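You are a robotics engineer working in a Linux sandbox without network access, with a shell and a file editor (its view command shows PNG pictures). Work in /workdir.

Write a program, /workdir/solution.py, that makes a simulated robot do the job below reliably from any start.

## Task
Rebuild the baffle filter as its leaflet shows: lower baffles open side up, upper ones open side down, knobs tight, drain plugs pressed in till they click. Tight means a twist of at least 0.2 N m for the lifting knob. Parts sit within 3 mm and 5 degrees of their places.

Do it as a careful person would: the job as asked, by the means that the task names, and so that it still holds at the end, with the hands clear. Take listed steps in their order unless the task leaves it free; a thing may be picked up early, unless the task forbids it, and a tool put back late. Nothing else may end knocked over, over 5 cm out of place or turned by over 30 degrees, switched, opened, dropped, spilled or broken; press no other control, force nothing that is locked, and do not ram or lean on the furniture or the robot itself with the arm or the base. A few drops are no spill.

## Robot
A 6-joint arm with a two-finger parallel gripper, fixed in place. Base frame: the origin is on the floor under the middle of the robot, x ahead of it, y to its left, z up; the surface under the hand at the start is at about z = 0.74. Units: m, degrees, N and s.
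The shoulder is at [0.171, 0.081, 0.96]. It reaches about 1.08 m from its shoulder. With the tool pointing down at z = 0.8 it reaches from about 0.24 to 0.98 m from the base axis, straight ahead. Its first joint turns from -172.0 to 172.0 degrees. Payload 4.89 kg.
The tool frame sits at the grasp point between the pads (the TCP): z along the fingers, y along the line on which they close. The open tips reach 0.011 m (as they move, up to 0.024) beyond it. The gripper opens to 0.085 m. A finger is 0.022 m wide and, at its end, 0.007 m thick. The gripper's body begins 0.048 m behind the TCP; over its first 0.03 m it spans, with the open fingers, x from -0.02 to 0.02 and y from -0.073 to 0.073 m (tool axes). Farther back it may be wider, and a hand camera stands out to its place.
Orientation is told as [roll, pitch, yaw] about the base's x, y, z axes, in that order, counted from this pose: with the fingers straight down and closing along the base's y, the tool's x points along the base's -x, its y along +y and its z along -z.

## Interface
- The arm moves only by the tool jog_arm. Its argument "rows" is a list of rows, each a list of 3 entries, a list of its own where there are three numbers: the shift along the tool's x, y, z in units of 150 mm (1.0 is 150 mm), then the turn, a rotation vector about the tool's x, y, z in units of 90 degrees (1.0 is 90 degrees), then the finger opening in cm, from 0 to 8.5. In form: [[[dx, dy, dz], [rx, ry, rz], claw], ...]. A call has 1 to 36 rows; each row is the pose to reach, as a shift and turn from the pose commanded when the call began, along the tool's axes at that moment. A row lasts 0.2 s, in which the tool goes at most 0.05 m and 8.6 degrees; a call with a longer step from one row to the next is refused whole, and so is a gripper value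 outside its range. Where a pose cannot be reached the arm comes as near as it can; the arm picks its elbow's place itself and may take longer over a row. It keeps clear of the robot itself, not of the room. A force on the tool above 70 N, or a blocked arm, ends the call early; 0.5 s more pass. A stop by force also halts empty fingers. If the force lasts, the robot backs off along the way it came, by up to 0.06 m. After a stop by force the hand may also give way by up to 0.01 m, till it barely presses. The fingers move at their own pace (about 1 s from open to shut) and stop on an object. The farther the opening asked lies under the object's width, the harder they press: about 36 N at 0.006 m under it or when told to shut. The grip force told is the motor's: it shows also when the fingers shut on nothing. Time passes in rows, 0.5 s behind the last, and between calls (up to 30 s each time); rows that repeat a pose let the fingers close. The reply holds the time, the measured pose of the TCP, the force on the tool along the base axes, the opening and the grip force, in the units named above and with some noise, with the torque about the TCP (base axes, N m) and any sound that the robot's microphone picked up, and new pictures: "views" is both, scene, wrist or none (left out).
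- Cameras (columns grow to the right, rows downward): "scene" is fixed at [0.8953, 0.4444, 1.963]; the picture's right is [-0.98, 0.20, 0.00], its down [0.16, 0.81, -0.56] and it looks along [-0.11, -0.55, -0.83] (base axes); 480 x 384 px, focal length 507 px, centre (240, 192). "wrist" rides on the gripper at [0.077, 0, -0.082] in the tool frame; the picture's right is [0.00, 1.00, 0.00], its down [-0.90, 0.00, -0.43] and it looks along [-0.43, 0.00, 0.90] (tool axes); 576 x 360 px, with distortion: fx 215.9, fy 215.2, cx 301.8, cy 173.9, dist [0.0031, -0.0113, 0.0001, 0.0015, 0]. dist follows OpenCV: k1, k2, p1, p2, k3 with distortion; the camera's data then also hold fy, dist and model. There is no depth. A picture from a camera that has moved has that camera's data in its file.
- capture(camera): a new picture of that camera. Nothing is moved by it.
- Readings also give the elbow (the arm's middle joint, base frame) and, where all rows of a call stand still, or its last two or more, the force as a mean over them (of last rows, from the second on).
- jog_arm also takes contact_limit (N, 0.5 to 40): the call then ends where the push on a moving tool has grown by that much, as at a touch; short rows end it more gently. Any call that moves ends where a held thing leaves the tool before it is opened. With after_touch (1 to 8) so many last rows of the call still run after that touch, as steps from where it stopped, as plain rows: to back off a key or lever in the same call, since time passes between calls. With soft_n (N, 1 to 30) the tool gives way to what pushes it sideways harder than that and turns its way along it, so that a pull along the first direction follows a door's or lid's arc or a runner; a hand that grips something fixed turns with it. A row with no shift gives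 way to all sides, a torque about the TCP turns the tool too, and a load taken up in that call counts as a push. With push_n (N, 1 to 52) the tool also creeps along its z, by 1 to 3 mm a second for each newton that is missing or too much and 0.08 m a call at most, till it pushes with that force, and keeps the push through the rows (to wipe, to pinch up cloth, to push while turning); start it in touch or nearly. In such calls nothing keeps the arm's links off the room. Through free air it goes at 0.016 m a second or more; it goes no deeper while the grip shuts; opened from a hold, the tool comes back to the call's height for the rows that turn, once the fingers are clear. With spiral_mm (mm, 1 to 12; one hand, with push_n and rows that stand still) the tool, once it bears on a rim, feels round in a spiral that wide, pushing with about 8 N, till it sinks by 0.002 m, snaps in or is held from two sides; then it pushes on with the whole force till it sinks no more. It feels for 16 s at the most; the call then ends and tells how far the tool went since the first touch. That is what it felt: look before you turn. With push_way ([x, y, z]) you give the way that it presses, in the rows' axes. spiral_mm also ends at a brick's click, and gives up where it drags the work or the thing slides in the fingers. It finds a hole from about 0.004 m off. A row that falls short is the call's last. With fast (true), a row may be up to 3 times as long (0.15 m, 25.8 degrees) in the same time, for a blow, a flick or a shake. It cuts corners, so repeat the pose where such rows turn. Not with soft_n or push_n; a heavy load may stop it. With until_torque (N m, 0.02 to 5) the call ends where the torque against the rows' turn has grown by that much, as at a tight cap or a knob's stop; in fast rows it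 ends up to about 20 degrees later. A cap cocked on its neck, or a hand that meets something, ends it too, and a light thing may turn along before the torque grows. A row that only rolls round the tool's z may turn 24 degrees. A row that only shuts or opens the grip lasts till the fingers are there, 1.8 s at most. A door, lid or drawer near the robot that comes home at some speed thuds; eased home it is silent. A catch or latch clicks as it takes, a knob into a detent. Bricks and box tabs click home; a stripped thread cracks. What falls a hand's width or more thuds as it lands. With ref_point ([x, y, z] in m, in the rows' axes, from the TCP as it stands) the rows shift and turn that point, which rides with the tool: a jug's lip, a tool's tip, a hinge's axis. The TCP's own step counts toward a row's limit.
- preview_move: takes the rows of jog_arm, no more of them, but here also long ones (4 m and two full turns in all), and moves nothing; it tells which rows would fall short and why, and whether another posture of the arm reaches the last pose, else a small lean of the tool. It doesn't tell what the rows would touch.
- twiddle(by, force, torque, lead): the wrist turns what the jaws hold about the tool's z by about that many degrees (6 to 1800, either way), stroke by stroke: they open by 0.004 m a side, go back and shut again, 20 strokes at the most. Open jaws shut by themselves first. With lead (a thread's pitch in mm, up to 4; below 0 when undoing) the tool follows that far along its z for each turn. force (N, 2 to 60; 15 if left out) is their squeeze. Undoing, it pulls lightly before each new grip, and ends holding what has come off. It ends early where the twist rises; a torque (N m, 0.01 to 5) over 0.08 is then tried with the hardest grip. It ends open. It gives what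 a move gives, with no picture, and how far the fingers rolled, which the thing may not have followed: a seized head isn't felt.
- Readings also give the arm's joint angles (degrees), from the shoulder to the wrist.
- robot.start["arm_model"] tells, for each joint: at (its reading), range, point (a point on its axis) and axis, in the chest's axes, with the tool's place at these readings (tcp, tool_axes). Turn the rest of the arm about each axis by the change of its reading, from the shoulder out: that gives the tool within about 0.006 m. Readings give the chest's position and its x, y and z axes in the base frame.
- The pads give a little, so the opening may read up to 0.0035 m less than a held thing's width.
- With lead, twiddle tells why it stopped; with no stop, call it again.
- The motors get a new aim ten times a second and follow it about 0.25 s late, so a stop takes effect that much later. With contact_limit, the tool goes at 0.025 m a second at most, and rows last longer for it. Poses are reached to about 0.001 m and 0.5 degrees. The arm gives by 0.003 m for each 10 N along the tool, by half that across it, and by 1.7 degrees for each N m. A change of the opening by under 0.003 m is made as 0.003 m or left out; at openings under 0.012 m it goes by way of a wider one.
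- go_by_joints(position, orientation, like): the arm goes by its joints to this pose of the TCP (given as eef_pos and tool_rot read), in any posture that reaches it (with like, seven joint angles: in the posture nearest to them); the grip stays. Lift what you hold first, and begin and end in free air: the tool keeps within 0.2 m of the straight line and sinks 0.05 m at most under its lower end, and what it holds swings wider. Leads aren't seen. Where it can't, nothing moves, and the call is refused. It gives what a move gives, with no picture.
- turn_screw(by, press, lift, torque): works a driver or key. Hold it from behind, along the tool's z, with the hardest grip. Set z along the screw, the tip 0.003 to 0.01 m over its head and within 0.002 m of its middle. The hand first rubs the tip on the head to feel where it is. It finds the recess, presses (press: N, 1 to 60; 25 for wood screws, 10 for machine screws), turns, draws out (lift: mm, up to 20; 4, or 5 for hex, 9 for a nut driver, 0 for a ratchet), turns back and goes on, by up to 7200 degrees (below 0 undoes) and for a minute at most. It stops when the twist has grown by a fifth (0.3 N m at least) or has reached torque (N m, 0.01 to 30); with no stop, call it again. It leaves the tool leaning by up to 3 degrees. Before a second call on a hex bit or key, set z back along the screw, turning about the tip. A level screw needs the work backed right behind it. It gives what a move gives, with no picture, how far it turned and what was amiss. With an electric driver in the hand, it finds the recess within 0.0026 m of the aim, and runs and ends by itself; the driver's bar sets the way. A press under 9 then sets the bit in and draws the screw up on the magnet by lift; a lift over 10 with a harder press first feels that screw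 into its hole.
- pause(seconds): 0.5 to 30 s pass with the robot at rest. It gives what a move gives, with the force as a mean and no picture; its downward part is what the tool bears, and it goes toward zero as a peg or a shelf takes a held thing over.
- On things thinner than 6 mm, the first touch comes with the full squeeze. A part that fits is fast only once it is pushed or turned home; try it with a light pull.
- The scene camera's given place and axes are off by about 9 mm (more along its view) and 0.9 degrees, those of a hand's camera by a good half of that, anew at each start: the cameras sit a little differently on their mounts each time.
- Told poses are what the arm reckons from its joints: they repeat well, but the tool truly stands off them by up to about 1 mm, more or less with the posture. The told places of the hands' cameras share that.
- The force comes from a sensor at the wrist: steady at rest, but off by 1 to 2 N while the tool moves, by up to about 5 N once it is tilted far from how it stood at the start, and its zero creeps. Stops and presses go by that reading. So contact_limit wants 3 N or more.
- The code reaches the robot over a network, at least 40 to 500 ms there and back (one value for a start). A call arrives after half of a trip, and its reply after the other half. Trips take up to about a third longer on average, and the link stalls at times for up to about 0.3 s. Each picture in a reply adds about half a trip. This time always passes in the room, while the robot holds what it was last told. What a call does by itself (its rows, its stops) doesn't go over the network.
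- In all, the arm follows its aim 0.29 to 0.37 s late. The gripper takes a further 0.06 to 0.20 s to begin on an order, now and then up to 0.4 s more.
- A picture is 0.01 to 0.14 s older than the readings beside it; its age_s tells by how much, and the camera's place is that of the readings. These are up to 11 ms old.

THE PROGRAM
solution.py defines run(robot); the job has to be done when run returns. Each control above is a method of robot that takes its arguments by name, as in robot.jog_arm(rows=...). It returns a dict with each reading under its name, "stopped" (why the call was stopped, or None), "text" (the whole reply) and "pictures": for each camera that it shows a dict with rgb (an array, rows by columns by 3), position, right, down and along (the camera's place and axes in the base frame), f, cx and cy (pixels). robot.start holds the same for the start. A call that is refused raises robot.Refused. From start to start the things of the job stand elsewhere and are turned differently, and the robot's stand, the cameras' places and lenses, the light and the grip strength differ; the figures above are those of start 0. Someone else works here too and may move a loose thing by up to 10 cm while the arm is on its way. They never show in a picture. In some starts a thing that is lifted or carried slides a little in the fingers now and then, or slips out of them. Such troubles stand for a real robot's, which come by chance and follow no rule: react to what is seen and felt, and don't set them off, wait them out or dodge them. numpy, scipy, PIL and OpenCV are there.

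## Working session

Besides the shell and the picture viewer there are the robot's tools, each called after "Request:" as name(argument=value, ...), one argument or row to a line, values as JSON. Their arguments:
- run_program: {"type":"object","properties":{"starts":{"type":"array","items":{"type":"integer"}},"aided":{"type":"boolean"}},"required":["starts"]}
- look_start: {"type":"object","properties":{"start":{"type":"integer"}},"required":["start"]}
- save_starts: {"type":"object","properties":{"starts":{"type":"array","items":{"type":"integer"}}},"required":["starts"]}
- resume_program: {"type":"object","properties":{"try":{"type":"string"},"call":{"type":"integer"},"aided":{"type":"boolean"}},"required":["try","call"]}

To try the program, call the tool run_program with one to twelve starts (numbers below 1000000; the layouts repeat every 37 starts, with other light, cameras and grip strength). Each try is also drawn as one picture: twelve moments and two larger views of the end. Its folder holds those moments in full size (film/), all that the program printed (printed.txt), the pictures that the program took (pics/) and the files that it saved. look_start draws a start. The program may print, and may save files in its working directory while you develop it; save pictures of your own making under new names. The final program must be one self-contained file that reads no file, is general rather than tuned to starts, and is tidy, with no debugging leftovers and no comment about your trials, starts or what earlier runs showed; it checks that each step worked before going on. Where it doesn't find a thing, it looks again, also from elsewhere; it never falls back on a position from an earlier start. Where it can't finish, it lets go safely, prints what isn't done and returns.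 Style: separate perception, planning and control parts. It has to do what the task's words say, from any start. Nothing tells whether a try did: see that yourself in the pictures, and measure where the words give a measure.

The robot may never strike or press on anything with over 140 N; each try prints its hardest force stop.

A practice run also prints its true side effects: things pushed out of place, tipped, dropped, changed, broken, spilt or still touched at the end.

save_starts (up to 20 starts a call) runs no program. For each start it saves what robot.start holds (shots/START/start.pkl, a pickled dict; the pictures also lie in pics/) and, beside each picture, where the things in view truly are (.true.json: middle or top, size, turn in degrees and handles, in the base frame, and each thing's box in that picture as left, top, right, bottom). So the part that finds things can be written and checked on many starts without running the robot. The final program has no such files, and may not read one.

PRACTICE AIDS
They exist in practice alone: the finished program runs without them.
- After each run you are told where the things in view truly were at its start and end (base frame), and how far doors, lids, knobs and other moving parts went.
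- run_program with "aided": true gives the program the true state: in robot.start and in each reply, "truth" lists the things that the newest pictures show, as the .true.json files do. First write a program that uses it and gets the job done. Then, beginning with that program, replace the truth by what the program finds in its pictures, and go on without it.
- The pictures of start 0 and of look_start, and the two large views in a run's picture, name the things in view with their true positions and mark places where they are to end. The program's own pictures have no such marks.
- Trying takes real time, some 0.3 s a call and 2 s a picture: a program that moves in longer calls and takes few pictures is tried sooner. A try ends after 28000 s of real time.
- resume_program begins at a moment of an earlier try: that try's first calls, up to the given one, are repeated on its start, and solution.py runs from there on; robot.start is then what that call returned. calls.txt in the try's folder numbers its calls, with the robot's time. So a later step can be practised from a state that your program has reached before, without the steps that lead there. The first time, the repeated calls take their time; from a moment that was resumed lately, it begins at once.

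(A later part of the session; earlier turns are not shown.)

```bash
cd /workdir && cat src/g_space.py src/h_moves.py
```

```text
# =====================================================================================
# Planning
# =====================================================================================

Posture = namedtuple("Posture", "reachable roll zero_roll joints")


class Kinematics:
    """The arm's posture for a tool pose: three parallel joints, a wrist set off to the side, a roll joint."""

    SIDE_OFFSET, WRIST_LINK, HAND_LENGTH = 0.134, 0.100, 0.242
    SPAN = (0.25, 0.808)
    ROLL_LIMIT = 170

    def __init__(self, start):
        self.shoulder = np.add(start["chest position"], start["arm_model"]["point"][0])

    def posture(self, tools, slack=0):
        """Whether the poses can be reached, their last joint's angle and zero, and the wrist joints' places.

        With slack 1 the margins of reach are given up, as is fine for poses that are only passed through.
        """
        along, tool_x = tools[..., :3, 2], tools[..., :3, 0]
        wrist = tools[..., :3, 3] - self.HAND_LENGTH * along - self.shoulder
        radius = np.hypot(wrist[..., 0], wrist[..., 1])
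        base = np.arctan2(wrist[..., 1], wrist[..., 0]) - np.arcsin(self.SIDE_OFFSET / np.maximum(radius, 0.15))
        side = np.stack([-np.sin(base), np.cos(base), np.zeros_like(base)], -1)
        zero_roll = unit(np.cross(side, along))
        link = wrist + self.WRIST_LINK * zero_roll
        forearm = link - self.SIDE_OFFSET * side
        span = np.linalg.norm(forearm, axis=-1)
        roll = np.degrees(np.arctan2(dot(np.cross(zero_roll, tool_x), along), dot(zero_roll, tool_x)))
        reachable = ((span > self.SPAN[0]) & (span < self.SPAN[1] + 6 * MM * slack) & (radius > 0.3 - 0.05 * slack)
                     & (np.abs(roll) < self.ROLL_LIMIT + 4 * slack) & (np.abs(dot(side, along)) < 0.9))
        return Posture(reachable, roll, zero_roll, np.stack([wrist, link, forearm], -2) + self.shoulder)

    def blend(self, start, goal, fractions):
        """Poses on the straight way between two, turned so that the last joint never passes its stop."""
        fractions = np.asarray(fractions)[:, None]
        tools = start + fractions[..., None] * (goal - start)
        along = tools[:, :3, 2] = unit(tools[:, :3, 2])
        first, last = self.posture(np.stack([start, goal])).roll
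        roll, zero = np.radians(first + fractions * (last - first)), self.posture(tools).zero_roll
        tools[:, :3, 0] = zero * np.cos(roll) + np.cross(along, zero) * np.sin(roll)
        tools[:, :3, 1] = np.cross(along, tools[:, :3, 0])
        return tools

    def radius(self, positions):
        return np.linalg.norm((positions - self.shoulder)[..., :2], axis=-1)


def surface_points(solids, spacing):
    """Points along the edges and the face diagonals of convex solids (mm in, metres out)."""
    points = []
    for corners in map(np.asarray, solids):
        for i, j in {tuple(sorted(pair)) for face in ConvexHull(corners).simplices for pair in zip(face, np.roll(face, 1))}:
            count = int(np.linalg.norm(corners[i] - corners[j]) / spacing) + 2
            points.append(np.linspace(corners[i], corners[j], count))
    points = np.vstack(points)
    return points[np.unique(np.round(points / (spacing / 2)), axis=0, return_index=True)[1]] * MM


@lru_cache(maxsize=None)
def hand_points(opening_mm):
    """Points on the fingertips and on the rest of the hand, in the tool's axes."""
    fingers = finger_solids(opening_mm * MM)
    tips = surface_points(fingers[:4], 4)
    tips = np.vstack([tips[tips[:, 2] > tip_depth(opening_mm * MM) - 30 * MM], np.vstack(fingers[:2]) * MM])
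    return tips, surface_points(fingers[4:] + PALM + KNUCKLES + HAND_CAMERA + HAND_BLOCK, 24)


JOINT_BALL = 0.068 * unit(np.array([p for p in product((-1, 0, 1), (-1, 0, 1), (-1, 0)) if any(p)], float))


class Terrain:
    """The height of everything that the arm can run into, on a millimetre grid over the bench."""

    CORNER, CELLS = np.array([-0.50, -0.70]), (950, 1450)

    def __init__(self, bench, things):
        self.bench, self.into_bench = bench, inverse(bench)
        layer = np.full(self.CELLS, -MAT_THICKNESS, np.float32)
        solids = [carry(self.into_bench @ thing.pose, corners)
                  for thing in (Thing(MAT, bench), *things) for corners in thing.shape.corners]
        for corners in sorted(solids, key=lambda corners: corners[:, 2].max()):
            outline = np.round((corners[:, 1::-1] - self.CORNER[::-1]) / MM).astype(np.int32)
            cv2.fillConvexPoly(layer, cv2.convexHull(outline), float(corners[:, 2].max()))
        self.heights = np.maximum(layer, self.room())

    @classmethod
    @lru_cache(maxsize=None)
    def room(cls):
        """Table, leaflet and walls."""
        x, y = (cls.CORNER[k] + np.arange(cls.CELLS[k]) * MM for k in (0, 1))
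        x, y = x[:, None], y[None]
        leaflet = np.clip((x - LEAFLET_FOOT) * LEAFLET_SLOPE, 0, 0.275) * (np.abs(y) < LEAFLET_SIDE)
        return np.where((x > BACK_WALL) | (y < RIGHT_WALL), 3.0, leaflet - MAT_THICKNESS).astype(np.float32)

    @cached_property
    def tight(self):
        return cv2.dilate(self.heights, np.ones((3, 3), np.uint8))

    @cached_property
    def wide(self):
        return cv2.dilate(self.heights, np.ones((19, 19), np.uint8))

    @cached_property
    def room_around(self):
        """Each cell's distance from the nearest thing, step or table edge."""
        level = self.heights[::3, ::3]
        steps = cv2.morphologyEx(level, cv2.MORPH_GRADIENT, np.ones((3, 3), np.uint8)) > MM
        free = (level < MM) & ~steps
        free[:int((TABLE_FRONT - self.CORNER[0]) / MM / 3)] = False
        free[:, int((TABLE_LEFT - self.CORNER[1]) / MM / 3):] = False
        room = cv2.distanceTransform(free.astype(np.uint8), cv2.DIST_L2, 3) * 3 * MM
        return room.repeat(3, 0).repeat(3, 1)

    def read(self, grid, points):
        """A grid's values under points given in the bench's axes."""
        i, j = (np.clip(((points[..., k] - self.CORNER[k]) / MM + 0.5).astype(int), 0, self.CELLS[k] - 1) for k in (0, 1))
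        return grid[i, j]

    def under(self, grid, points):
        return self.read(grid, carry(self.into_bench, points))

    def height_under(self, points):
        return self.under(self.heights, points) + self.bench[2, 3]

    def gap(self, grid, poses, points, floor=-1.0):
        """For each pose, the least height of its points over a grid."""
        poses = self.into_bench @ poses
        placed = points @ poses[:, :3, :3].transpose(0, 2, 1) + poses[:, None, :3, 3]
        return (placed[..., 2] - np.maximum(self.read(grid, placed), floor)).min(1)


class Space:
    """Where the arm can be, and how it gets there. With a margin under 1 the hand may brush things."""

    TRAVEL_GAP = 14 * MM
    UNSEEN = 20 * MM    # on its way the hand stays over anything this high that may have been put down

    def __init__(self, kinematics, terrain, margin=1):
        self.kinematics, self.terrain = kinematics, terrain
        self.tip_gap, self.bulk_gap = 1.2 * MM * margin, 4 * MM * margin

    def joint_gap(self, posture):
        balls = make_pose(posture.joints.reshape(-1, 3))
        return self.terrain.gap(self.terrain.wide, balls, JOINT_BALL).reshape(-1, 3).min(1)

    def fits(self, tools, openings):
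        """Which tool poses can be reached without touching anything, at each of the given openings."""
        terrain = self.terrain
        posture = self.kinematics.posture(tools)
        good = posture.reachable & (self.joint_gap(posture) > self.bulk_gap)
        for opening in openings:
            tip_points, bulk_points = hand_points(round(opening / MM))
            good[good] = terrain.gap(terrain.tight, tools[good], tip_points) > self.tip_gap
            good[good] = terrain.gap(terrain.wide, tools[good], bulk_points) > self.bulk_gap
        return good

    def shortfall(self, tools, width):
        """How far each pose has to be raised for the fingertips to clear, shut on a part and opened from it."""
        gaps = [self.terrain.gap(self.terrain.tight, tools, hand_points(round(opening / MM))[0])
                for opening in (width, release_opening(width))]
        return np.maximum(self.tip_gap + 0.01 * MM - np.min(gaps, axis=0), 0)

    def lift_needed(self, tools, opening, load=()):
        """How far each pose has to be raised to be safe for travel."""
        points = np.vstack([*hand_points(round(opening / MM)), *load])
        gaps = self.terrain.gap(self.terrain.wide, tools, points, floor=self.UNSEEN)
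        return np.maximum(self.TRAVEL_GAP - np.minimum(gaps, self.joint_gap(self.kinematics.posture(tools))), 0)

    def arch(self, start, goal, opening, load):
        """The straight way between two poses, bent up over what lies between; None if that fails.

        The way may begin too near to a wall or to the end of the arm's reach, as long as it leaves at once.
        """
        fractions = np.linspace(0, 1, 49)
        tools = self.kinematics.blend(start, goal, fractions)
        lift, leaving = self.lift_needed(tools, opening, load), fractions < 0.08
        lift[leaving & (lift > 0.2)] = 0
        if lift.max() > 0.2:
            return None
        corners = np.r_[np.c_[fractions, lift], [(0, -1), (1, -1)]]
        top = np.sort([i for i in ConvexHull(corners).vertices if i < len(lift)])
        tools[:, 2, 3] += np.interp(fractions, fractions[top], lift[top])
        return tools if self.kinematics.posture(tools[~leaving], slack=1).reachable.all() else None

    def route(self, start, goal, opening, load=()):
        """Legs of poses that lead clear of everything from start to goal; near a wall by way of the middle."""
        arches = [self.arch(start, goal, opening, load)]
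        if arches[0] is None:
            middle = carry(self.terrain.bench, (-0.1, 0, 0.16))
            stops = [start, *(self.upright_at(middle, pose) for pose in (start, goal)), goal]
            arches = [self.arch(a, b, opening, load) for a, b in zip(stops, stops[1:])]
            if any(arch is None for arch in arches):
                return None
        legs, here = [], start
        for arch in arches:
            legs += [np.stack([here, arch[0]]), arch]
            here = arch[-1]
        return legs + [np.stack([here, goal])]

    def upright_at(self, position, like):
        """The pose at a position with the fingers down and the last joint as in another pose."""
        upright = make_pose(position) @ FINGERS_DOWN
        return upright @ spin("z", self.kinematics.posture(like).roll - self.kinematics.posture(upright).roll)

    def viewpoint(self, points, lens, start, yaws=range(0, 360, 15), tried=()):
        """A free tool pose from which the hand's camera sees the points whole, steeply and from near by.

        `lens` is a view taken with the tool at the origin; `tried` are camera places to keep away from.
        """
        middle = points.mean(0)
        axes = np.array([spin("z", yaw) @ FINGERS_DOWN @ spin("y", pitch) for yaw in yaws for pitch in range(0, 49, 12)])
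        rays = unit(np.array([(0, row, 1) for row in (-0.4, -0.25, -0.1)])) @ lens.camera[:3, :3].T
        aims = (lens.eye + np.multiply.outer((0.17, 0.21, 0.25, 0.3, 0.35, 0.41), rays)).reshape(-1, 3)
        tools = (shift(*middle) @ axes[:, None] @ make_pose(-aims)).reshape(-1, 4, 4)
        local = (points - tools[:, None, :3, 3]) @ tools[:, :3, :3]
        missed = 1 - lens.sample(lens.clear, lens.project(local)).mean(1)
        sights = (tools @ lens.camera)[:, :3, 3] - middle
        turn = self.kinematics.posture(tools).roll - self.kinematics.posture(start).roll
        costs = (40 * missed + np.linalg.norm(sights, axis=1) / 0.06 + (angle_between(sights, UP) / 20) ** 2
                 + np.abs(turn) / 120 + distance(tools, start) / 0.5)
        for eye in tried:
            costs += 10 * (angle_between(sights, eye - middle) < 22)
        for chunk in np.array_split(tools[np.argsort(costs)], 20):
            chunk = chunk[self.fits(chunk, [FULLY_OPEN])]
            chunk = chunk[self.lift_needed(chunk, FULLY_OPEN) == 0]
            if len(chunk):
                return chunk[0]
        return None


# A place in the frame for one part. `poses` are the part's equivalent poses there, in the frame's axes.
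# It is lined up `hover` above them, comes to rest `rest` above them, and may be let go `drop` higher still.
# A part that is stopped more than `play` above its rest has missed the seat.
# In a picture of the filled seat, the part's edges show better by `lead` than those that it should hide.
Seat = namedtuple("Seat", "name kind poses hover play rest drop lead")


def seat_at(name, kind, place, orientation, turns, hover, play, rest=0, drop=0, lead=0.15):
    poses = shift(*np.multiply(place, MM)) @ spin("z", np.array(turns, float)) @ orientation
    return Seat(name, kind, poses, hover * MM, play * MM, rest * MM, drop * MM, lead)


ANY_TURN = range(0, 360, 15)
SEATS = (
    [seat_at(f"lower baffle {k + 1}", BAFFLE, (46 * k - 115, 0, 13), np.eye(4), (90, 270), 48, 6, drop=12)
     for k in range(6)]
    + [seat_at(f"upper baffle {k + 1}", BAFFLE, (46 * k - 92, 0, 21), spin("x", 180), (90, 270), 40, 3.5, lead=0.5)
       for k in range(5)]
    + [seat_at(f"keeper bar {k + 1}", BAR, (0, 86.3 * side, 33.4), np.eye(4), [90 - 90 * side], 28, 5, lead=0.25)
       for k, side in enumerate((1, -1))]
    + [seat_at(f"knob {k + 1}", KNOB, (0, 94 * side, 56.8), np.eye(4), ANY_TURN, 18, 2.5, rest=5.6)
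       for k, side in enumerate((1, -1))]
    + [seat_at(f"drain plug {k + 1}", PLUG, (147.4 * side, 0, 28.1), np.eye(4), ANY_TURN, 25, 2.3, rest=5.5)
       for k, side in enumerate((1, -1))])

LEAN_AT_SEAT = {BAFFLE: 13, BAR: 13, KNOB: 4, PLUG: 36}
BITE = {BAFFLE: 3.5 * MM, BAR: 4 * MM, KNOB: 5.5 * MM, PLUG: 3.5 * MM}    # from a grip's middle to the fingertips
EMPTY = 0.7 * MM    # jaws that shut further than this hold nothing
PLUG_TOP = 6.1 * MM
THREAD_PITCH = 1 * MM
TIGHT = 0.3    # N m; the leaflet asks for at least 0.2
LOOK_BACK = 65 * MM    # how far behind a grasp the hand stops for a last look

# A way to close the jaws on a part: a pose with y across the grip, its width, and the tool's allowed rolls.
Grip = namedtuple("Grip", "pose width rolls cost")

# A tool pose with the opening to come in with, and the part's pose in the tool's axes once the jaws are shut.
Grasp = namedtuple("Grasp", "tool opening width held cost")

# Taking a part to a tool pose, at its seat or (seat is None) at a free spot.
Move = namedtuple("Move", "part grasp tool seat cost")


def grip_pose(middle, across, inward=-UP):
    inward = unit(inward - across * dot(inward, across))
    return make_pose(middle, np.c_[np.cross(across, inward), across, inward])


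def grips_on(part):
    """Across the head or end to end for a round part; across a long one, or on one wall of a trough."""
    size, (_, y, z) = part.shape.size, part.pose[:3, :3].T
    if part.kind.round:
        if abs(z[2]) > 0.9:
            return [Grip(grip_pose(part.position, unit(np.cross(z, way[:3, 0]))), size[0], [0], 0)
                    for way in spin("z", range(0, 180, 15))]
        across = [Grip(grip_pose(part.position + z * higher * MM, unit(np.cross(z, UP))), size[0], range(-30, 31, 15), higher / 4)
                  for higher in (0, 1.5)]
        return [*across, Grip(grip_pose(part.position - z * 4.5 * MM, z), size[2], [0, 12, -12], 4)]
    if abs(z[2]) < 0.5:
        return []
    up, grips = z * np.sign(z[2]), []
    for along in np.array([0, 10, -10, 25, -25, 45, -45]) * MM:
        middle = carry(part.pose, (along, 0, 0)) + up * (size[2] / 2 - BITE[part.kind])
        grips.append(Grip(grip_pose(middle, y, -up), size[1], [0, 10, -10], 0))
        if part.kind is BAFFLE and z[2] > 0:
            grips += [Grip(grip_pose(middle + y * side, y, -up), 1.3 * MM, range(-48, 49, 8), 4)
                      for side in (14.35 * MM, -14.35 * MM)]
    return grips


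def grasps_on(part):
    """Every grasp worth trying, as stacks, whatever is in the way."""
    pitches = [0, 12, -12, 24, -24, 36, -33] + ([48, 57, 60] if part.kind.round else [])
    stacks = []
    for grip in grips_on(part):
        asides = (0, 5.5, -5.5) if part.kind.round else [0]
        choices = product((0, 180), grip.rolls, pitches, asides, (0, 1.5, 3), (16, 10, 7))
        flip, roll, pitch, aside, shallow, room = np.array(list(choices)).T
        corner = -np.sign(pitch) * np.minimum(np.abs(pitch) / 9, 5.5)
        pad = np.clip(corner + aside, -5.5, 5.5) * MM
        hand = spin("y", pitch) @ shift(-pad, 0, BITE[part.kind] - tip_depth(grip.width))
        deeper = 0 if part.kind.round else grip.width / 2 * np.sin(np.radians(np.abs(roll)))
        start = grip.pose @ shift(z=deeper - shallow * MM) @ spin("z", flip)
        tool, held = start @ spin("x", roll) @ hand, inverse(start @ hand) @ part.pose
        cost = (grip.cost + np.abs(roll) / 10 + np.abs(pitch) / 30 + np.abs(aside) / 5 + shallow / 1.5 + (16 - room) / 5
                + angle_between(tool[:, :3, 2], -UP) / 30)
        if not part.kind.round:
            under_camera = part.shape.size[0] / 2 + held[:, 0, 3] - 0.075
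            cost += np.abs(held[:, 0, 3]) / 0.05 + np.abs(under_camera) / 0.03
        opening = np.maximum(grip.width + room * MM, 12.5 * MM)
        stacks.append(Grasp(tool, opening, np.full(len(tool), grip.width), held, cost))
    return Grasp(*map(np.concatenate, zip(*stacks))) if stacks else None


def release_opening(width):
    return max(width + 7 * MM, 12.5 * MM)


def tool_for(goal, held, kind, tool):
    """The tool pose nearest to `tool` that brings a held part to one of the goal's equivalent poses."""
    now = tool @ held
    if kind.round:
        return make_pose(goal[0, :3, 3], aligning(now[:3, 2], goal[0, :3, 2]) @ now[:3, :3]) @ inverse(held)
    return goal[turn_between(goal, now).argmin()] @ inverse(held)


class Planner:
    """Chooses how a part gets to its seat: straight there, or first to a free spot where it lies better."""

    def __init__(self, kinematics, stock, start, failures=(), margin=1):
        self.kinematics, self.stock, self.start, self.failures = kinematics, stock, start, failures
        self.crowded = Space(kinematics, stock.terrain(), margin)
        self.without = lru_cache(lambda part: Space(kinematics, stock.terrain(without=part), margin))

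    def turning(self, tools, start):
        return np.abs(self.kinematics.posture(tools).roll - self.kinematics.posture(start).roll) / 240

    def free_grasps(self, part, free, crowded, wanted):
        """The wanted grasps that the hand can come to and shut in, the cheapest first."""
        every = grasps_on(part)
        if every is None:
            return
        costs = every.cost + self.turning(every.tool, self.start) + distance(every.tool, self.start) / 0.6
        for failure in self.failures:
            costs += 3 * ((distance(every.tool, failure) < 6 * MM) & (turn_between(every.tool, failure) < 10))
        order = np.argsort(costs)
        order = order[(wanted(every.held) & self.kinematics.posture(every.tool).reachable)[order]]
        for chunk in np.array_split(order, len(order) // 60 + 1):
            good = np.zeros(len(chunk), bool)
            for opening, width in set(zip(every.opening[chunk], every.width[chunk])):
                alike = (every.opening[chunk] == opening) & (every.width[chunk] == width)
                tools = every.tool[chunk[alike]]
                checks = [free.fits(tools, [width]), crowded.fits(tools, [opening])]
                checks += [crowded.fits(tools @ shift(z=-back), [opening]) for back in (LOOK_BACK, LOOK_BACK / 2)]
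                good[alike] = np.all(checks, axis=0) & self.kinematics.posture(raised(tools, 0.04), slack=1).reachable
            for i in chunk[good]:
                yield Grasp(every.tool[i], every.opening[i], every.width[i], every.held[i], costs[i])

    def cheapest(self, part, grasps, space, seat, placings):
        """The best pairing of a grasp with one of its placings, which are (tool poses, costs)."""
        best, holds = None, Counter()
        for grasp in grasps:
            if best is not None and grasp.cost + 0.5 > best.cost or len(holds) > 120:
                break
            hold = tuple(np.round(grasp.held[:3, 2:] * (10, 500)).flat)
            holds[hold] += 1
            if holds[hold] > (1 if best is None else 4):
                continue
            tools, costs = placings(grasp)
            costs = costs + grasp.cost + self.turning(tools, grasp.tool) + angle_between(tools[:, :3, 2], -UP) / 30
            good = self.kinematics.posture(raised(tools, 0.05)).reachable
            good &= self.kinematics.posture(tools @ shift(z=-LOOK_BACK), slack=1).reachable
            good[good] = space.fits(tools[good], [grasp.width, release_opening(grasp.width)])
            if good.any() and (best is None or costs[good].min() < best.cost):
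                best = Move(part, grasp, tools[good][costs[good].argmin()], seat, costs[good].min())
        return best

    def to_seat(self, part, seat, free, crowded):
        goals = raised(self.stock.frame.pose @ seat.poses, seat.rest)
        upward = goals[0, 2, :3]

        def wanted(held):
            return angle_between(held[:, :3, :3] @ upward, -UP) <= LEAN_AT_SEAT[part.kind]

        def placings(grasp):
            tools = goals @ inverse(grasp.held)
            drops = np.minimum(free.shortfall(tools, grasp.width), seat.drop)
            return raised(tools, drops), drops / 0.01

        return self.cheapest(part, self.free_grasps(part, free, crowded, wanted), free, seat, placings)

    def resting_poses(self, part, way, terrain):
        """Poses, lying that way, on up to three level spots with room for the part and the hand."""
        grid = np.mgrid[TABLE_FRONT:BACK_WALL:0.02, RIGHT_WALL:TABLE_LEFT:0.02, 0:1].reshape(3, -1).T
        grid[:, 2] = terrain.read(terrain.heights, grid)
        turns, length = spin("z", range(0, 360, 30)), 0 if part.kind.round else part.shape.size[0]
        spine = np.multiply.outer(np.linspace(-length / 2, length / 2, 7), turns[:, :3, 0])
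        room = terrain.read(terrain.room_around, grid[:, None, None] + spine).min(1) - (0.04 if part.kind.round else 0.028)
        spots = carry(terrain.bench, grid)
        costs = (np.linalg.norm(spots - part.position, axis=1) / 0.25 - np.minimum(room.max(1), 0.05) / 0.015
                 + (np.abs(self.kinematics.radius(spots) - 0.62) / 0.13) ** 2 - 2 * grid[:, 2] / MAT_THICKNESS)
        chosen = []
        for i in np.argsort(costs):
            if len(chosen) < 3 and room[i].max() > 0 and all(np.linalg.norm(grid[i] - grid[j]) > 0.12 for j in chosen):
                chosen.append(i)
        height = -(part.shape.points @ way[2, :3]).min()
        return [terrain.bench @ shift(*grid[i] + UP * height) @ turn @ way for i in chosen for turn in turns[room[i] > 0]]

    def to_spot(self, part, goals, free, grasps=None, drop=0):
        """A move that lets the part go at most `drop` over one of these poses; a round part may be spun about its axis."""
        if not goals:
            return None
        goals, upward = np.array(goals), goals[0][2, :3]
        rolls_over = part.kind.round and abs(upward[2]) < 0.5

        def spins(held):
            """The turn about its axis that leaves a lying part with the tool above it."""
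            if not rolls_over:
                return np.broadcast_to(np.eye(4), held.shape)
            back = -held[..., 2, :3]
            return spin("z", np.degrees(np.arctan2(upward[1], upward[0]) - np.arctan2(back[..., 1], back[..., 0])))

        def wanted(held):
            return angle_between((held @ inverse(spins(held)))[:, :3, :3] @ upward, -UP) <= 46

        def placings(grasp):
            tools = goals @ spins(grasp.held) @ inverse(grasp.held)
            drops = np.minimum(free.shortfall(tools, grasp.width), drop) if drop else np.zeros(len(tools))
            return raised(tools, drops), np.arange(len(goals)) / len(goals) + drops / 0.003

        return self.cheapest(part, grasps or self.free_grasps(part, free, self.crowded, wanted), free, None, placings)

    def staged(self, part, seat):
        """A move to a free spot that brings the part nearer to a pose from which it can be seated."""
        free = self.without(part)
        if not part.kind.round:
            return self.to_spot(part, self.resting_poses(part, make_pose(axes=seat.poses[0, :3, :3]), free.terrain), free)
        lying = self.resting_poses(part, spin("y", 90), free.terrain)
        if part.kind is KNOB:
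            upright = self.resting_poses(part, np.eye(4), free.terrain)
            move = self.to_spot(part, upright, free)
            if move is not None:
                return move
            handy = [pose for pose in lying[:12] if self.to_spot(replace(part, pose=pose), upright, free)]
        else:
            onward = [(self.to_seat(replace(part, pose=pose), seat, free, free), pose) for pose in lying[:24]]
            onward = sorted((each for each in onward if each[0] is not None), key=lambda each: each[0].cost)
            handy = [pose for _, pose in onward]
        return self.to_spot(part, handy, free) or self.to_spot(part, lying, free)

    def put_away(self, part, grasp):
        """A move that sets a part that is in the jaws down on a free spot, the way up that it nearest has."""
        now = replace(part, pose=grasp.tool @ grasp.held)
        ways = [np.eye(4), spin("x", 180)] + ([spin("y", 90)] if part.kind.round else [])
        as_it_is = spin("z", -heading(now.pose)) @ make_pose(axes=now.pose[:3, :3])
        for way in (min(ways, key=lambda way: abs(way[2, 2] - now.pose[2, 2])), as_it_is):
            move = self.to_spot(now, self.resting_poses(now, way, self.crowded.terrain), self.crowded, [grasp], 15 * MM)
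            if move is not None:
                return move
        return None

    def plan(self, parts, seat):
        """The next move toward filling a seat with one of these parts, or None."""
        parts = sorted(parts, key=lambda part: self.kinematics.radius(part.position))
        moves = []
        for part in parts:
            move = self.to_seat(part, seat, self.without(part), self.crowded)
            if move is not None:
                moves.append(move)
                if move.cost < 3:
                    break
        for part in parts:
            moves = moves or [move for move in [self.staged(part, seat)] if move is not None]
        return min(moves, key=lambda move: move.cost, default=None)


def next_move(kinematics, stock, start, failures, parts, seat):
    """The planner's move, with smaller margins only where none is found otherwise."""
    moves = (Planner(kinematics, stock, start, failures, margin).plan(parts, seat) for margin in (1, 0, -1.5))
    return next((move for move in moves if move is not None), None)
```

```bash
cd /workdir && cat src/d_parts.py src/c_bench.py
```

```text
def settled(ground, shape, pose):
    """The pose lowered and tipped on the ground till its middle sinks no further."""
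    for limit in (0.3, 0.2, 0.05):
        arms = shape.points @ pose[:3, :3].T
        arms = arms[arms[:, 2] < np.percentile(arms[:, 2], 60)]
        gaps = arms[:, 2] + pose[2, 3] - ground.height_under(arms + pose[:3, 3])
        lifts = np.c_[np.ones(len(arms)), arms[:, 1], -arms[:, 0]]
        rise, *tip = linprog([1, 0, 0], -lifts, gaps, bounds=[(None, None), (-limit, limit), (-limit, limit)]).x
        pose = nudged(pose, np.array([0, 0, rise, *tip, 0]))
        if np.abs(tip).max() < 0.01:
            break
    return pose


def ways_to_lie(kind, yaw):
    """The orientations in which a part can rest on a level top."""
    if kind.round:
        lying = [spin("z", turn) @ spin("y", tilt) for turn in range(0, 360, 24) for tilt in (90, 72, 108)]
        return [np.eye(4), spin("x", 180), *lying]
    if kind is BAR:
        return [spin("z", yaw), spin("z", yaw + 180)]
    return [spin("z", yaw) @ spin("x", roll) for roll in (0, 180, 90, -90)]


def distinct(poses):
    kept = []
    for pose in poses:
        if all(abs(pose[2, 3] - other[2, 3]) > 1.5 * MM or turn_between(pose, other) > 4 for other in kept):
            kept.append(pose)
    return kept


# How well a picture bears a part out: a score, the share of its edges found and the share of its colour.
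Likeness = namedtuple("Likeness", "score edges colour")


def in_sight(view, part):
    """The share of a part that lies inside the picture and clear of the hand."""
    return view.shows(view.project(carry(part.pose, part.shape.points))).mean()


def sharpness(view, part):
    """Pixels for each millimetre of level ground at the part."""
    ray = view.eye - part.position
    return view.focal[0] * MM * ray[2] / dot(ray, ray)


def hollowness(view, baffle):
    """From -1 for a baffle whose top is shaded evenly from side to side, as its back is, to 1 for a trough."""
    x, y = np.meshgrid(np.linspace(-0.07, 0.07, 36), np.linspace(-0.01, 0.01, 21), indexing="ij")
    top = np.sign(baffle.pose[2, 2]) * baffle.shape.size[2] / 2
    pixels = view.project(carry(baffle.pose, np.dstack([x, y, np.full_like(x, top)])))
    pixels = pixels[view.shows(pixels.reshape(-1, 2)).reshape(x.shape).all(1)]
    light = view.sample(view.rgb.astype(np.float32), pixels).mean(2) if len(pixels) else np.zeros((0, 1))
    light = light[np.median(light, axis=1) < 235]
    if len(light) < 8:
        return 0.0
    profile = np.median(np.log(light + 6), axis=0)
    unevenness = np.std(profile - np.polyval(np.polyfit(y[0], profile, 1), y[0]))
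    return np.clip(np.log2(unevenness / 0.009 + 1e-6), -1, 1)


def coloured_area(view, part):
    """Where a picture should have the part's own colour; the sides of long parts mirror the ground."""
    if part.kind.round:
        return view.silhouette([part])
    corners = carry(part.pose, box(-0.5, 0.5, -0.5, 0.5, -0.5, 0.5) * part.shape.size)
    upward = part.pose[:3, 1 + np.abs(part.pose[2, 1:3]).argmax()]
    return view.cover([corners[(corners - part.position) @ upward * upward[2] > 0]]) & view.silhouette([part])


def spread_out(view, points):
    """Weights by which points that fall on one spot of the picture count only once."""
    _, cell, crowd = np.unique(np.floor(view.project(points) / 2) @ (1, 4096), return_inverse=True, return_counts=True)
    return 1 / crowd[cell]


def likeness(view, part, blockers=()):
    points, support = edge_support(view, part.shape, part.pose, blockers)
    inside = coloured_area(view, part) & (view.clear > 0)
    if len(points) < 8 or not inside.any():
        return Likeness(0, 0, 0)
    colour = getattr(view, part.kind.colour)[inside]
    score = (support - 0.35) @ spread_out(view, carry(part.pose, points)) + 0.15 * (colour - 0.5).sum()
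    if part.kind is BAFFLE:
        upward = part.pose[2, 2]
        score += 25 * hollowness(view, part) * np.sign(upward) if abs(upward) > 0.5 else -25
    return Likeness(score, support.mean(), colour.mean())


def plausible(like):
    return like.edges > 0.45 and like.colour > 0.55 or like.edges > 0.37 and like.colour > 0.85


def resting_prior(kind, pose, uneven):
    if kind.round:
        tips = uneven or abs(pose[2, 2]) < 0.9
        return Prior(pose, LEVEL, (10, 10, 0.6), (5, 5, 30) if tips else (1.5, 1.5, 30))
    if uneven:
        return Prior(pose, pose[:3, :3], (20, 20, 0.5), (1, 0.4, 10))
    return Prior(pose, LEVEL, (20, 20, 0.1), (0.05, 0.05, 10))


def identify(kind, views, spot, ground, blockers, earlier=()):
    """The part, resting as it best fits the views, that the first of them shows at a spot or in an earlier pose."""
    view, shape = views[0], kind.shape
    ray = spot[:3, 3] - view.eye
    heights = ground.height_under(carry(spot, shape.points * ((2, 2, 1) if kind.round else (1.1, 1.5, 1))))
    low, high = heights.min(), min(heights.max(), ground.bench[2, 3] + 0.045)
    uneven = high - low > 2 * MM

    def on_level(way, level):
        heights = shape.points @ way[2, :3]
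        shown = 0 if kind.round else heights.max()
        along = (level - heights.min() + shown - view.eye[2]) / ray[2]
        return make_pose(view.eye + ray * along - UP * shown, way[:3, :3])

    def slid(pose):
        return slide(view, shape, pose, 5 * MM, MM, (0,) if kind.round else (-2, 0, 2))

    def best(poses, count, views):
        def score(pose):
            return sum(likeness(each, Thing(shape, pose, kind), blockers).score for each in views)
        return sorted(poses, key=score)[-count:]

    guesses = best([slid(on_level(way, (low + high) / 2)) for way in ways_to_lie(kind, heading(spot))], 5, views)
    if not kind.round:
        guesses.append(slid(best([guesses[-1] @ shift(x * MM) for x in range(-64, 65, 8)], 1, views)[0]))
    if uneven:
        nudges = [shift(x * 3 * MM, y * 3 * MM) for x, y in ((1, 0), (-1, 0), (0, 1), (0, -1))]
        starts = [nudge @ shift(*ray * (level - (low + high) / 2) / ray[2]) @ guess
                  for guess, level, nudge in product(guesses, np.linspace(low, high, 2 + int((high - low) / 0.015)), nudges)]
        guesses = best([slid(pose) for pose in distinct(settled(ground, shape, pose) for pose in starts)], 8, views)

    def fitted(pose):
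        return fit_pose(shape, views, resting_prior(kind, pose, uneven), (3, 2, 1.5), blockers)

    fits = best(map(fitted, [*guesses, *earlier]), 1, views)
    if kind is BAFFLE:
        fits += [fitted(start) for pose in (fits[0], fits[0] @ spin("x", 180)) for start in (pose, slid(pose))]
    pose = best(fits, 1, views)[0]
    if uneven and not kind.round and shape.apart(pose, resting := settled(ground, shape, pose)) < 2.5 * MM:
        pose = fit_pose(shape, views, resting_prior(kind, resting, False), (2, 1.5), blockers)
    return Thing(shape, pose, kind, tuple(views))


def spots_of(kind, view, bench, explained):
    """Level poses at which the picture has a patch of the part's colour and size, the best first."""
    height, cell = (9 * MM, 2 * MM) if kind.round else (12 * MM, 3 * MM)
    top = TopView(view, bench @ shift(*TABLE_MIDDLE, height), TABLE_SIZE / 2 - 8 * MM, cell)
    open_ground = top.seen & (top.draw(explained) < 0.5) & (np.linalg.norm(top.points - view.eye, axis=2) < 0.55)
    evidence = (top.draw(getattr(view, kind.colour)) - 0.3) * open_ground
    size = kind.shape.size[:2]
    if kind.round:
        scores, yaws = top.search(evidence, [(size * 0.8, 1), (size * 1.5, 0), (size * 2.2, -0.8)], [0])
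    else:
        scores, yaws = top.search(evidence, [(size, 1), (size + 0.02, -0.5)], range(0, 180, 4))
    return top.best_poses(scores, yaws, size * 0.8, kind.count + 2, 0.45)


def strays_of(kind, view, bench, near):
    """Level poses near a point at which the picture has the part's outline, or a plug's colour, on any ground."""
    middle = carry(inverse(bench), near)
    strength = np.sqrt(view.slopes[..., 0] + view.slopes[..., 2])
    image = view.red - 0.3 if kind is PLUG else (strength / (strength + 4) - 0.3) * (1 - view.taken)
    size, spots = kind.shape.size[:2], []
    layers, turns = [(size - 7 * MM, -0.5), (size + 4 * MM, 1), (size + 14 * MM, -0.3)], range(0, 180, 2)
    if kind.round:
        layers, turns = [(size * 1.1, 1), (size * 1.8, -0.5)], [0]
    for height in (16 * MM, 38 * MM):
        top = TopView(view, bench @ shift(*middle[:2], height), (0.26, 0.26), 1.5 * MM)
        scores, yaws = top.search(top.draw(image) * top.seen, layers, turns)
        spots += top.best_poses(scores, yaws, size * 0.3, 3, 0.03)
    return spots


def shows_through(view, part, things):
    """How well the view bears out the edges of other things that the part would hide if it were there (0 to 1)."""
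    inside = cv2.erode(view.silhouette([part]).astype(np.float32), np.ones((3, 3), np.uint8))
    hidden = [np.zeros(6)]
    for thing in things:
        points, support = edge_support(view, thing.shape, thing.pose, [other for other in things if other is not thing])
        if len(points):
            points = carry(thing.pose, points)
            hidden.append(support[part.hides(points, view.eye) & (view.sample(inside, view.project(points)[None])[0] > 0.5)])
    return np.concatenate(hidden).mean()


def stretches(kind, points):
    """Edge samples in groups: those at either end of a long part, and the rest."""
    ends = np.sign(points[:, 0]) * (np.abs(points[:, 0]) > kind.shape.size[0] / 2 - 9 * MM) * (not kind.round)
    return [ends == side for side in ((0,) if kind.round else (-1, 0, 1))]


def held_support(view, kind, pose):
    """How well a view bears out a part in the jaws: its edges, each end as much as the middle, and its colour."""
    points, support = edge_support(view, kind.shape, pose)
    groups = [group * spread_out(view, carry(pose, points)) for group in stretches(kind, points)]
    colour = getattr(view, kind.colour)[view.silhouette([Thing(kind.shape, pose)]) & (view.clear > 0)]
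    edges = np.mean([(support @ group + 2) / (group.sum() + 5) for group in groups])
    return edges * (0.5 + colour.sum() / (2 * colour.size + 1))


def measure_held(view, kind, held):
    """The pose of the part in the jaws, in the tool's axes, when it was last at `held`; and its edge support.

    The pads let it slide and pivot only in their own plane. One picture does not tell how far away a small
    part is, so that is left as it was.
    """
    tool, shape = view.hand.pose, kind.shape
    pads = tool @ shift(z=0.02)
    if kind.round:
        x, _, z = held[:3, 3] - carry(inverse(tool), view.eye)
        pads = tool @ shift(*held[:3, 3]) @ spin("y", np.degrees(np.arctan2(x, z)))

    def best(pose, xs=(0,), zs=(0,), pitches=(0,)):
        x, z, pitch = np.array(list(product(xs, zs, pitches))).T
        poses = pads @ shift(x * MM, 0, z * MM) @ spin("y", pitch) @ inverse(pads) @ pose
        return poses[edge_scores(view, shape, pose, poses, groups=partial(stretches, kind)).argmax()]

    def fitted(start, doubt):
        prior = Prior(start, pads[:3, :3], (1, 0.3, 0.05 if kind.round else 0.5), (0.5, 1.5, 0.3))
        pose = fit_pose(shape, [view], prior, (2.5, 1.5, 1.5))
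        return held_support(view, kind, pose) - doubt, pose

    if kind.round:
        fits = [fitted(tool @ held, 0)]
        fits += [fitted(best(tool @ held, np.arange(-9, 9.1, 0.5), pitches=[pitch]), 0.04 + abs(pitch) / 250)
                 for pitch in range(-25, 26, 5)]
    else:
        fits = [fitted(tool @ held @ spin("x", roll), abs(roll) / 400) for roll in range(-10, 11, 5)]
        start = best_of(fits)[1]
        fits += [fitted(best(start, range(-10, 11), range(-2, 10), np.arange(-1.5, 2) + pitch), 0.03 + abs(pitch) / 300)
                 for pitch in range(-12, 13, 4)]
        for middle in range(-90, 91, 20) if best_of(fits)[0] < 0.5 else ():
            far = pads @ shift(middle * MM) @ inverse(pads) @ fits[2][1]
            fits.append(fitted(best(far, range(-10, 11), pitches=range(-6, 7)), 0.1))
    pose = best_of(fits)[1]
    return nudged(held, step_between(held, inverse(tool) @ pose) * (1, 0, 1, 0, 1, 0)), held_support(view, kind, pose)


def well_measured(part):
    """A round part or a tilted one needs two views from different sides."""
    tilt = angle_between(part.pose[:3, 2], UP)
    level = not part.kind.round and abs(tilt - 90 * round(tilt / 90)) < 1.5
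    sights = np.array([view.eye for view in part.views] or [UP]) - part.position
    return level or angle_between(sights, sights[0]).max() > 15


class Stock:
    """What is known of the bench: the frame, the seats that are filled and the parts that lie loose."""

    def __init__(self, bench, frame):
        self.bench, self.frame = bench, Thing(FRAME, frame)
        self.loose, self.filled, self.stray = [], [], None

    @property
    def assembly(self):
        """The frame and the parts that are in it."""
        return [self.frame] + [Thing(seat.kind.shape, self.frame.pose @ seat.poses[0]) for seat in self.filled]

    def terrain(self, without=None):
        others = [part for part in self.loose if part is not without]
        return Terrain(self.bench, [Thing(HOLDERS, self.bench), *self.assembly, *others])

    def holds(self, seat):
        return any(seat is other for other in self.filled)

    def count(self, kind):
        return sum(each.kind is kind for each in self.loose + self.filled)

    def suited(self, seat):
        """The loose parts that can fill a seat; a baffle has to lie the right way up for it."""
        upward = seat.poses[0, 2, 2]
        return [part for part in self.loose if part.kind is seat.kind and (part.kind.round or part.pose[2, 2] * upward > 0.5)]

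    def track_frame(self, view, held=()):
        """Fit the frame anew where it was last seen. Tells whether it is still there."""
        blockers = [*self.assembly[1:], *held]
        fits = []
        for start in (self.frame.pose, slide(view, FRAME, self.frame.pose, 6 * MM, 1.5 * MM, (-1, 0, 1), blockers)):
            prior = Prior(self.frame.pose, LEVEL, (2, 2, 0.2), (0.05, 0.05, 0.5))
            pose = fit_pose(FRAME, [view], prior, (3, 2, 1.5), blockers, start)
            fits.append((mean_support([view], FRAME, pose, blockers) - 0.03 * len(fits), pose))
        support, pose = best_of(fits)
        if support > 0.4:
            self.frame.pose = shift(pose[0, 3], pose[1, 3], self.frame.pose[2, 3]) @ spin("z", heading(pose))
        return support > 0.4

    def refind_frame(self, view, held=()):
        """Look for the frame, with what is in it, all over the mat. Tells whether it was found."""
        into_frame = inverse(self.frame.pose)
        whole = Shape([carry(into_frame @ thing.pose, corners) / MM for thing in self.assembly
                       for corners in thing.shape.corners], spacing=2.5)
        pose = find_frame(view, self.bench, whole, self.frame.pose, held)
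        if pose is not None:
            self.frame.pose = pose
        return pose is not None

    def shows_seated(self, views, seat, height=0):
        """Whether the views show a part in this seat, or standing this much above it."""
        kind, blockers = seat.kind, [thing for thing, other in zip(self.assembly, [None, *self.filled]) if other is not seat]
        place = raised(self.frame.pose @ seat.poses[0], height)
        pose = fit_pose(kind.shape, views, Prior(place, LEVEL, (0.7, 0.7, 2), (2, 2, 1)), (4, 3, 2, 1.5), blockers)
        part = Thing(kind.shape, pose, kind)
        like, hidden = likeness(views[0], part, blockers), shows_through(views[0], part, blockers)
        coloured = like.colour > 0.5 or kind in (BAR, KNOB)    # these may glare
        in_place = kind.shape.apart(pose, place) < max(4.5 * MM, seat.play)
        return coloured and in_place and like.edges > max(0.47, hidden + seat.lead)

    def shows_filled(self, views, seat):
        """Whether the views show a part in this seat, fast or not yet."""
        return any(self.shows_seated(views, seat, height) for height in sorted({seat.rest, 0}, reverse=True))

    def beside(self, part):
        """What a part may lie on or behind: the assembly and, if it has strayed, the other loose parts."""
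        return self.assembly + [other for other in self.loose if part is self.stray and other is not part]

    def measure(self, part, view):
        """Fit a loose part anew where it was last seen. Tells whether it is still there."""
        top, blockers = 0 if part.kind.round else part.shape.size[2] / 2, self.beside(part)
        spot, ground = make_pose(part.position + UP * top) @ spin("z", heading(part.pose)), Terrain(self.bench, blockers)
        view = view.without(blockers) if part is self.stray else view
        fits = [identify(part.kind, views, spot, ground, blockers, [part.pose]) for views in ([view], [view, *part.views[:3]])]
        alone, joint = (likeness(view, fit, blockers) for fit in fits)
        fit, like = (fits[1], joint) if joint.edges > alone.edges - 0.15 else (fits[0], alone)
        if plausible(like):
            part.pose, part.views = fit.pose, fit.views
        return plausible(like)

    def update(self, view, target=None):
        """Take in a view: check the parts that it should show, measure the target, add parts that are new."""
        blockers = self.assembly
        for part in list(self.loose):
            sharper = sharpness(view, part) / max((sharpness(earlier, part) for earlier in part.views), default=0.1)
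            due = in_sight(view, part) > 0.8 and sharper > 0.6 and (
                sharper > 1.15 or not plausible(likeness(view, part, blockers)))
            if (due or part is target) and not self.measure(part, view):
                self.loose.remove(part)
        explained = view.silhouette([Thing(LEAFLET, self.bench), *blockers, *self.loose], 1)
        ground = Terrain(self.bench, blockers)
        for rivals in ((BAR, BAFFLE), (KNOB,), (PLUG,)):
            parts = [identify(kind, [view], spot, ground, blockers)
                     for kind in rivals for spot in spots_of(kind, view, self.bench, explained)]
            likes = {part: likeness(view, part, blockers) for part in parts}
            for part in sorted(parts, key=likes.get, reverse=True):
                outline = view.silhouette([part], 1)
                if plausible(likes[part]) and explained[outline].mean() < 0.45:
                    explained = explained | outline
                    if in_sight(view, part) > (0.9 if part.kind.round else 0.65) and sharpness(view, part) > 0.35:
                        self.loose.append(part)

    def find_stray(self, kind, view, near):
        """Look for a part that lies on the frame or on other parts, by the edges that nothing known accounts for."""
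        known = self.assembly + self.loose
        ground, rest = Terrain(self.bench, known), view.without([*known, Thing(MAT, self.bench)])
        rest.taken[view.silhouette([Thing(LEAFLET, self.bench)], 1)] = 1
        parts = [identify(kind, [rest], spot, ground, known) for spot in strays_of(kind, rest, self.bench, near)]
        likes = {part: likeness(rest, part, known) for part in parts if in_sight(view, part) > 0.65}
        parts = [part for part, like in likes.items() if like.edges > 0.45 and like.colour > 0.5
                 and all(distance(part.pose, thing.pose) > 5 * MM for thing in known[1:])
                 and shows_through(view, part, known) < 0.35]
        if parts:
            self.stray = max(parts, key=lambda part: likes[part].score)
            self.loose.append(self.stray)


LEVEL = np.eye(3)


def level_prior(pose, height=0.05):
    """The prior for something that lies flat at a known height, anywhere near."""
    return Prior(pose, LEVEL, (50, 50, height), (0.01, 0.01, 10))


def mean_support(views, shape, pose, blockers=()):
    support = np.concatenate([edge_support(view, shape, pose, blockers)[1] for view in views])
    return support.mean() if len(support) >= 12 else 0.0


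def best_of(fits):
    """The best of some (score, pose) pairs."""
    return max(fits, key=lambda fit: fit[0])


def twin_nearest(pose, like):
    return pose if pose[:3, 0] @ like[:3, 0] > 0 else pose @ spin("z", 180)


def find_bench(views, near, half_size, yaws):
    """The bench's pose from the blue mat, or None; its x points away from the robot."""
    maps = [TopView(view, near, half_size, 6 * MM) for view in views]
    blue = np.clip(sum(top.draw(-top.view.warmth) * top.seen for top in maps), -1, 1)
    scores, best_yaws = maps[0].search(blue, [(MAT_SIZE, 1), (MAT_SIZE + 0.07, -1)], yaws)
    if scores.max() < 0.5:
        return None
    bench = maps[0].best_pose(scores, best_yaws)
    bench = fit_pose(MAT, views, level_prior(bench), (10, 6, 4, 2.5, 1.5))
    return bench if bench[:3, 0] @ bench[:3, 3] > 0 else bench @ spin("z", 180)


def find_frame(view, bench, shape=FRAME, like=None, blockers=()):
    """The frame's pose from its grey ring, or None.

    `like` is its earlier pose. At the first sighting there is none, and the pose takes up the camera's error.
    """
    top = TopView(view, bench @ shift(z=14 * MM), (0.36, 0.42), 3 * MM)
    layers = [((0.250, 0.125), -0.3), ((0.328, 0.204), 1), ((0.362, 0.238), -0.7)]
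    scores, yaws = top.search((top.draw(view.grey) - 0.4) * top.seen, layers, range(0, 180, 3))
    rough = top.best_pose(scores, yaws) @ shift(z=-14 * MM)
    rough = rough if like is None else twin_nearest(rough, like)
    fits = []
    for nearer in (-0.05, -0.025, 0, 0.025, 0.05) if like is None else (0,):
        pose = shift(*(view.eye - rough[:3, 3]) * nearer) @ rough
        pose = slide(view, shape, pose, 18 * MM, 2 * MM, (-3, -1.5, 0, 1.5, 3), blockers)
        prior = Prior(pose, LEVEL, (50, 50, 10), (1, 1, 10)) if like is None else level_prior(pose)
        pose = fit_pose(shape, [view], prior, (4, 3, 2, 1.5), blockers)
        fits.append((mean_support([view], shape, pose, blockers), pose))
    support, pose = best_of(fits)
    return pose if support > 0.48 else None


class WristCamera:
    """Turns replies into views, and measures how the camera really sits on the hand."""

    def __init__(self, start):
        self.told_mount = inverse(tool_pose(start)) @ told_camera(start["pictures"]["wrist"])
        self.mount, self.calibrated = self.told_mount, False
        self.lens = View(start["pictures"]["wrist"], self.told_mount, Thing(hand_shape(FULLY_OPEN / MM), np.eye(4)))

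    def view(self, reply):
        picture = reply["pictures"]["wrist"]
        tool = make_pose(reply["eef_pos"], (told_camera(picture) @ inverse(self.told_mount))[:3, :3])
        hand = Thing(hand_shape(round(reply["gripper_width"] / MM)), tool)
        view = View(picture, tool @ self.mount, hand)
        view.hand_margin = 2 if self.calibrated else 20
        return view

    def calibrate(self, views, sightings):
        """Fit the mount and the frame's pose to views of the frame; sightings are its poses view by view."""
        first = sightings[0]
        twins = [twin_nearest(pose, first) for pose in sightings]
        frame = shift(first[0, 3], first[1, 3], TABLE_HEIGHT + MAT_THICKNESS) @ spin("z", heading(first))
        priors = (level_prior(frame, height=0.3), Prior(self.told_mount, LEVEL, (8, 8, 8), (0.7, 0.7, 0.7)))
        information = np.zeros((12, 12))
        information[:6, :6], information[6:, 6:] = map(prior_information, priors)
        found = [match_edges(view, FRAME, pose, 1.5) for view, pose in zip(views, twins)]
        alone = [mean_support([view], FRAME, pose) for view, pose in zip(views, twins)]
        for reach in (60, 20, 6, 2.5, 1.5, 1.5):
            if reach < 3:
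                found = [match_edges(view, FRAME, frame, reach) for view in views]
            for _ in range(2):
                normal = information.copy()
                pull = information @ np.r_[step_between(frame, priors[0].pose), step_between(self.mount, self.told_mount)]
                for view, matches in zip(views, found):
                    points, misses, slopes = edge_misses(view, matches, frame)
                    tool_axes = view.hand.pose[:3, :3]
                    rows = np.c_[slopes, np.cross(points - frame[:3, 3], slopes),
                                 -slopes @ tool_axes, -np.cross(points - view.eye, slopes) @ tool_axes]
                    weighted = rows.T * robust_weights(matches, misses, reach)
                    normal, pull = normal + weighted @ rows, pull - weighted @ misses
                step = np.linalg.solve(normal, pull)
                frame, self.mount = nudged(frame, step[:6]), nudged(self.mount, step[6:])
                for view in views:
                    view.move_camera(view.hand.pose @ self.mount)
        self.calibrated = all(mean_support([view], FRAME, frame) > best - 0.07 for view, best in zip(views, alone))
        return frame if self.calibrated else None
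```

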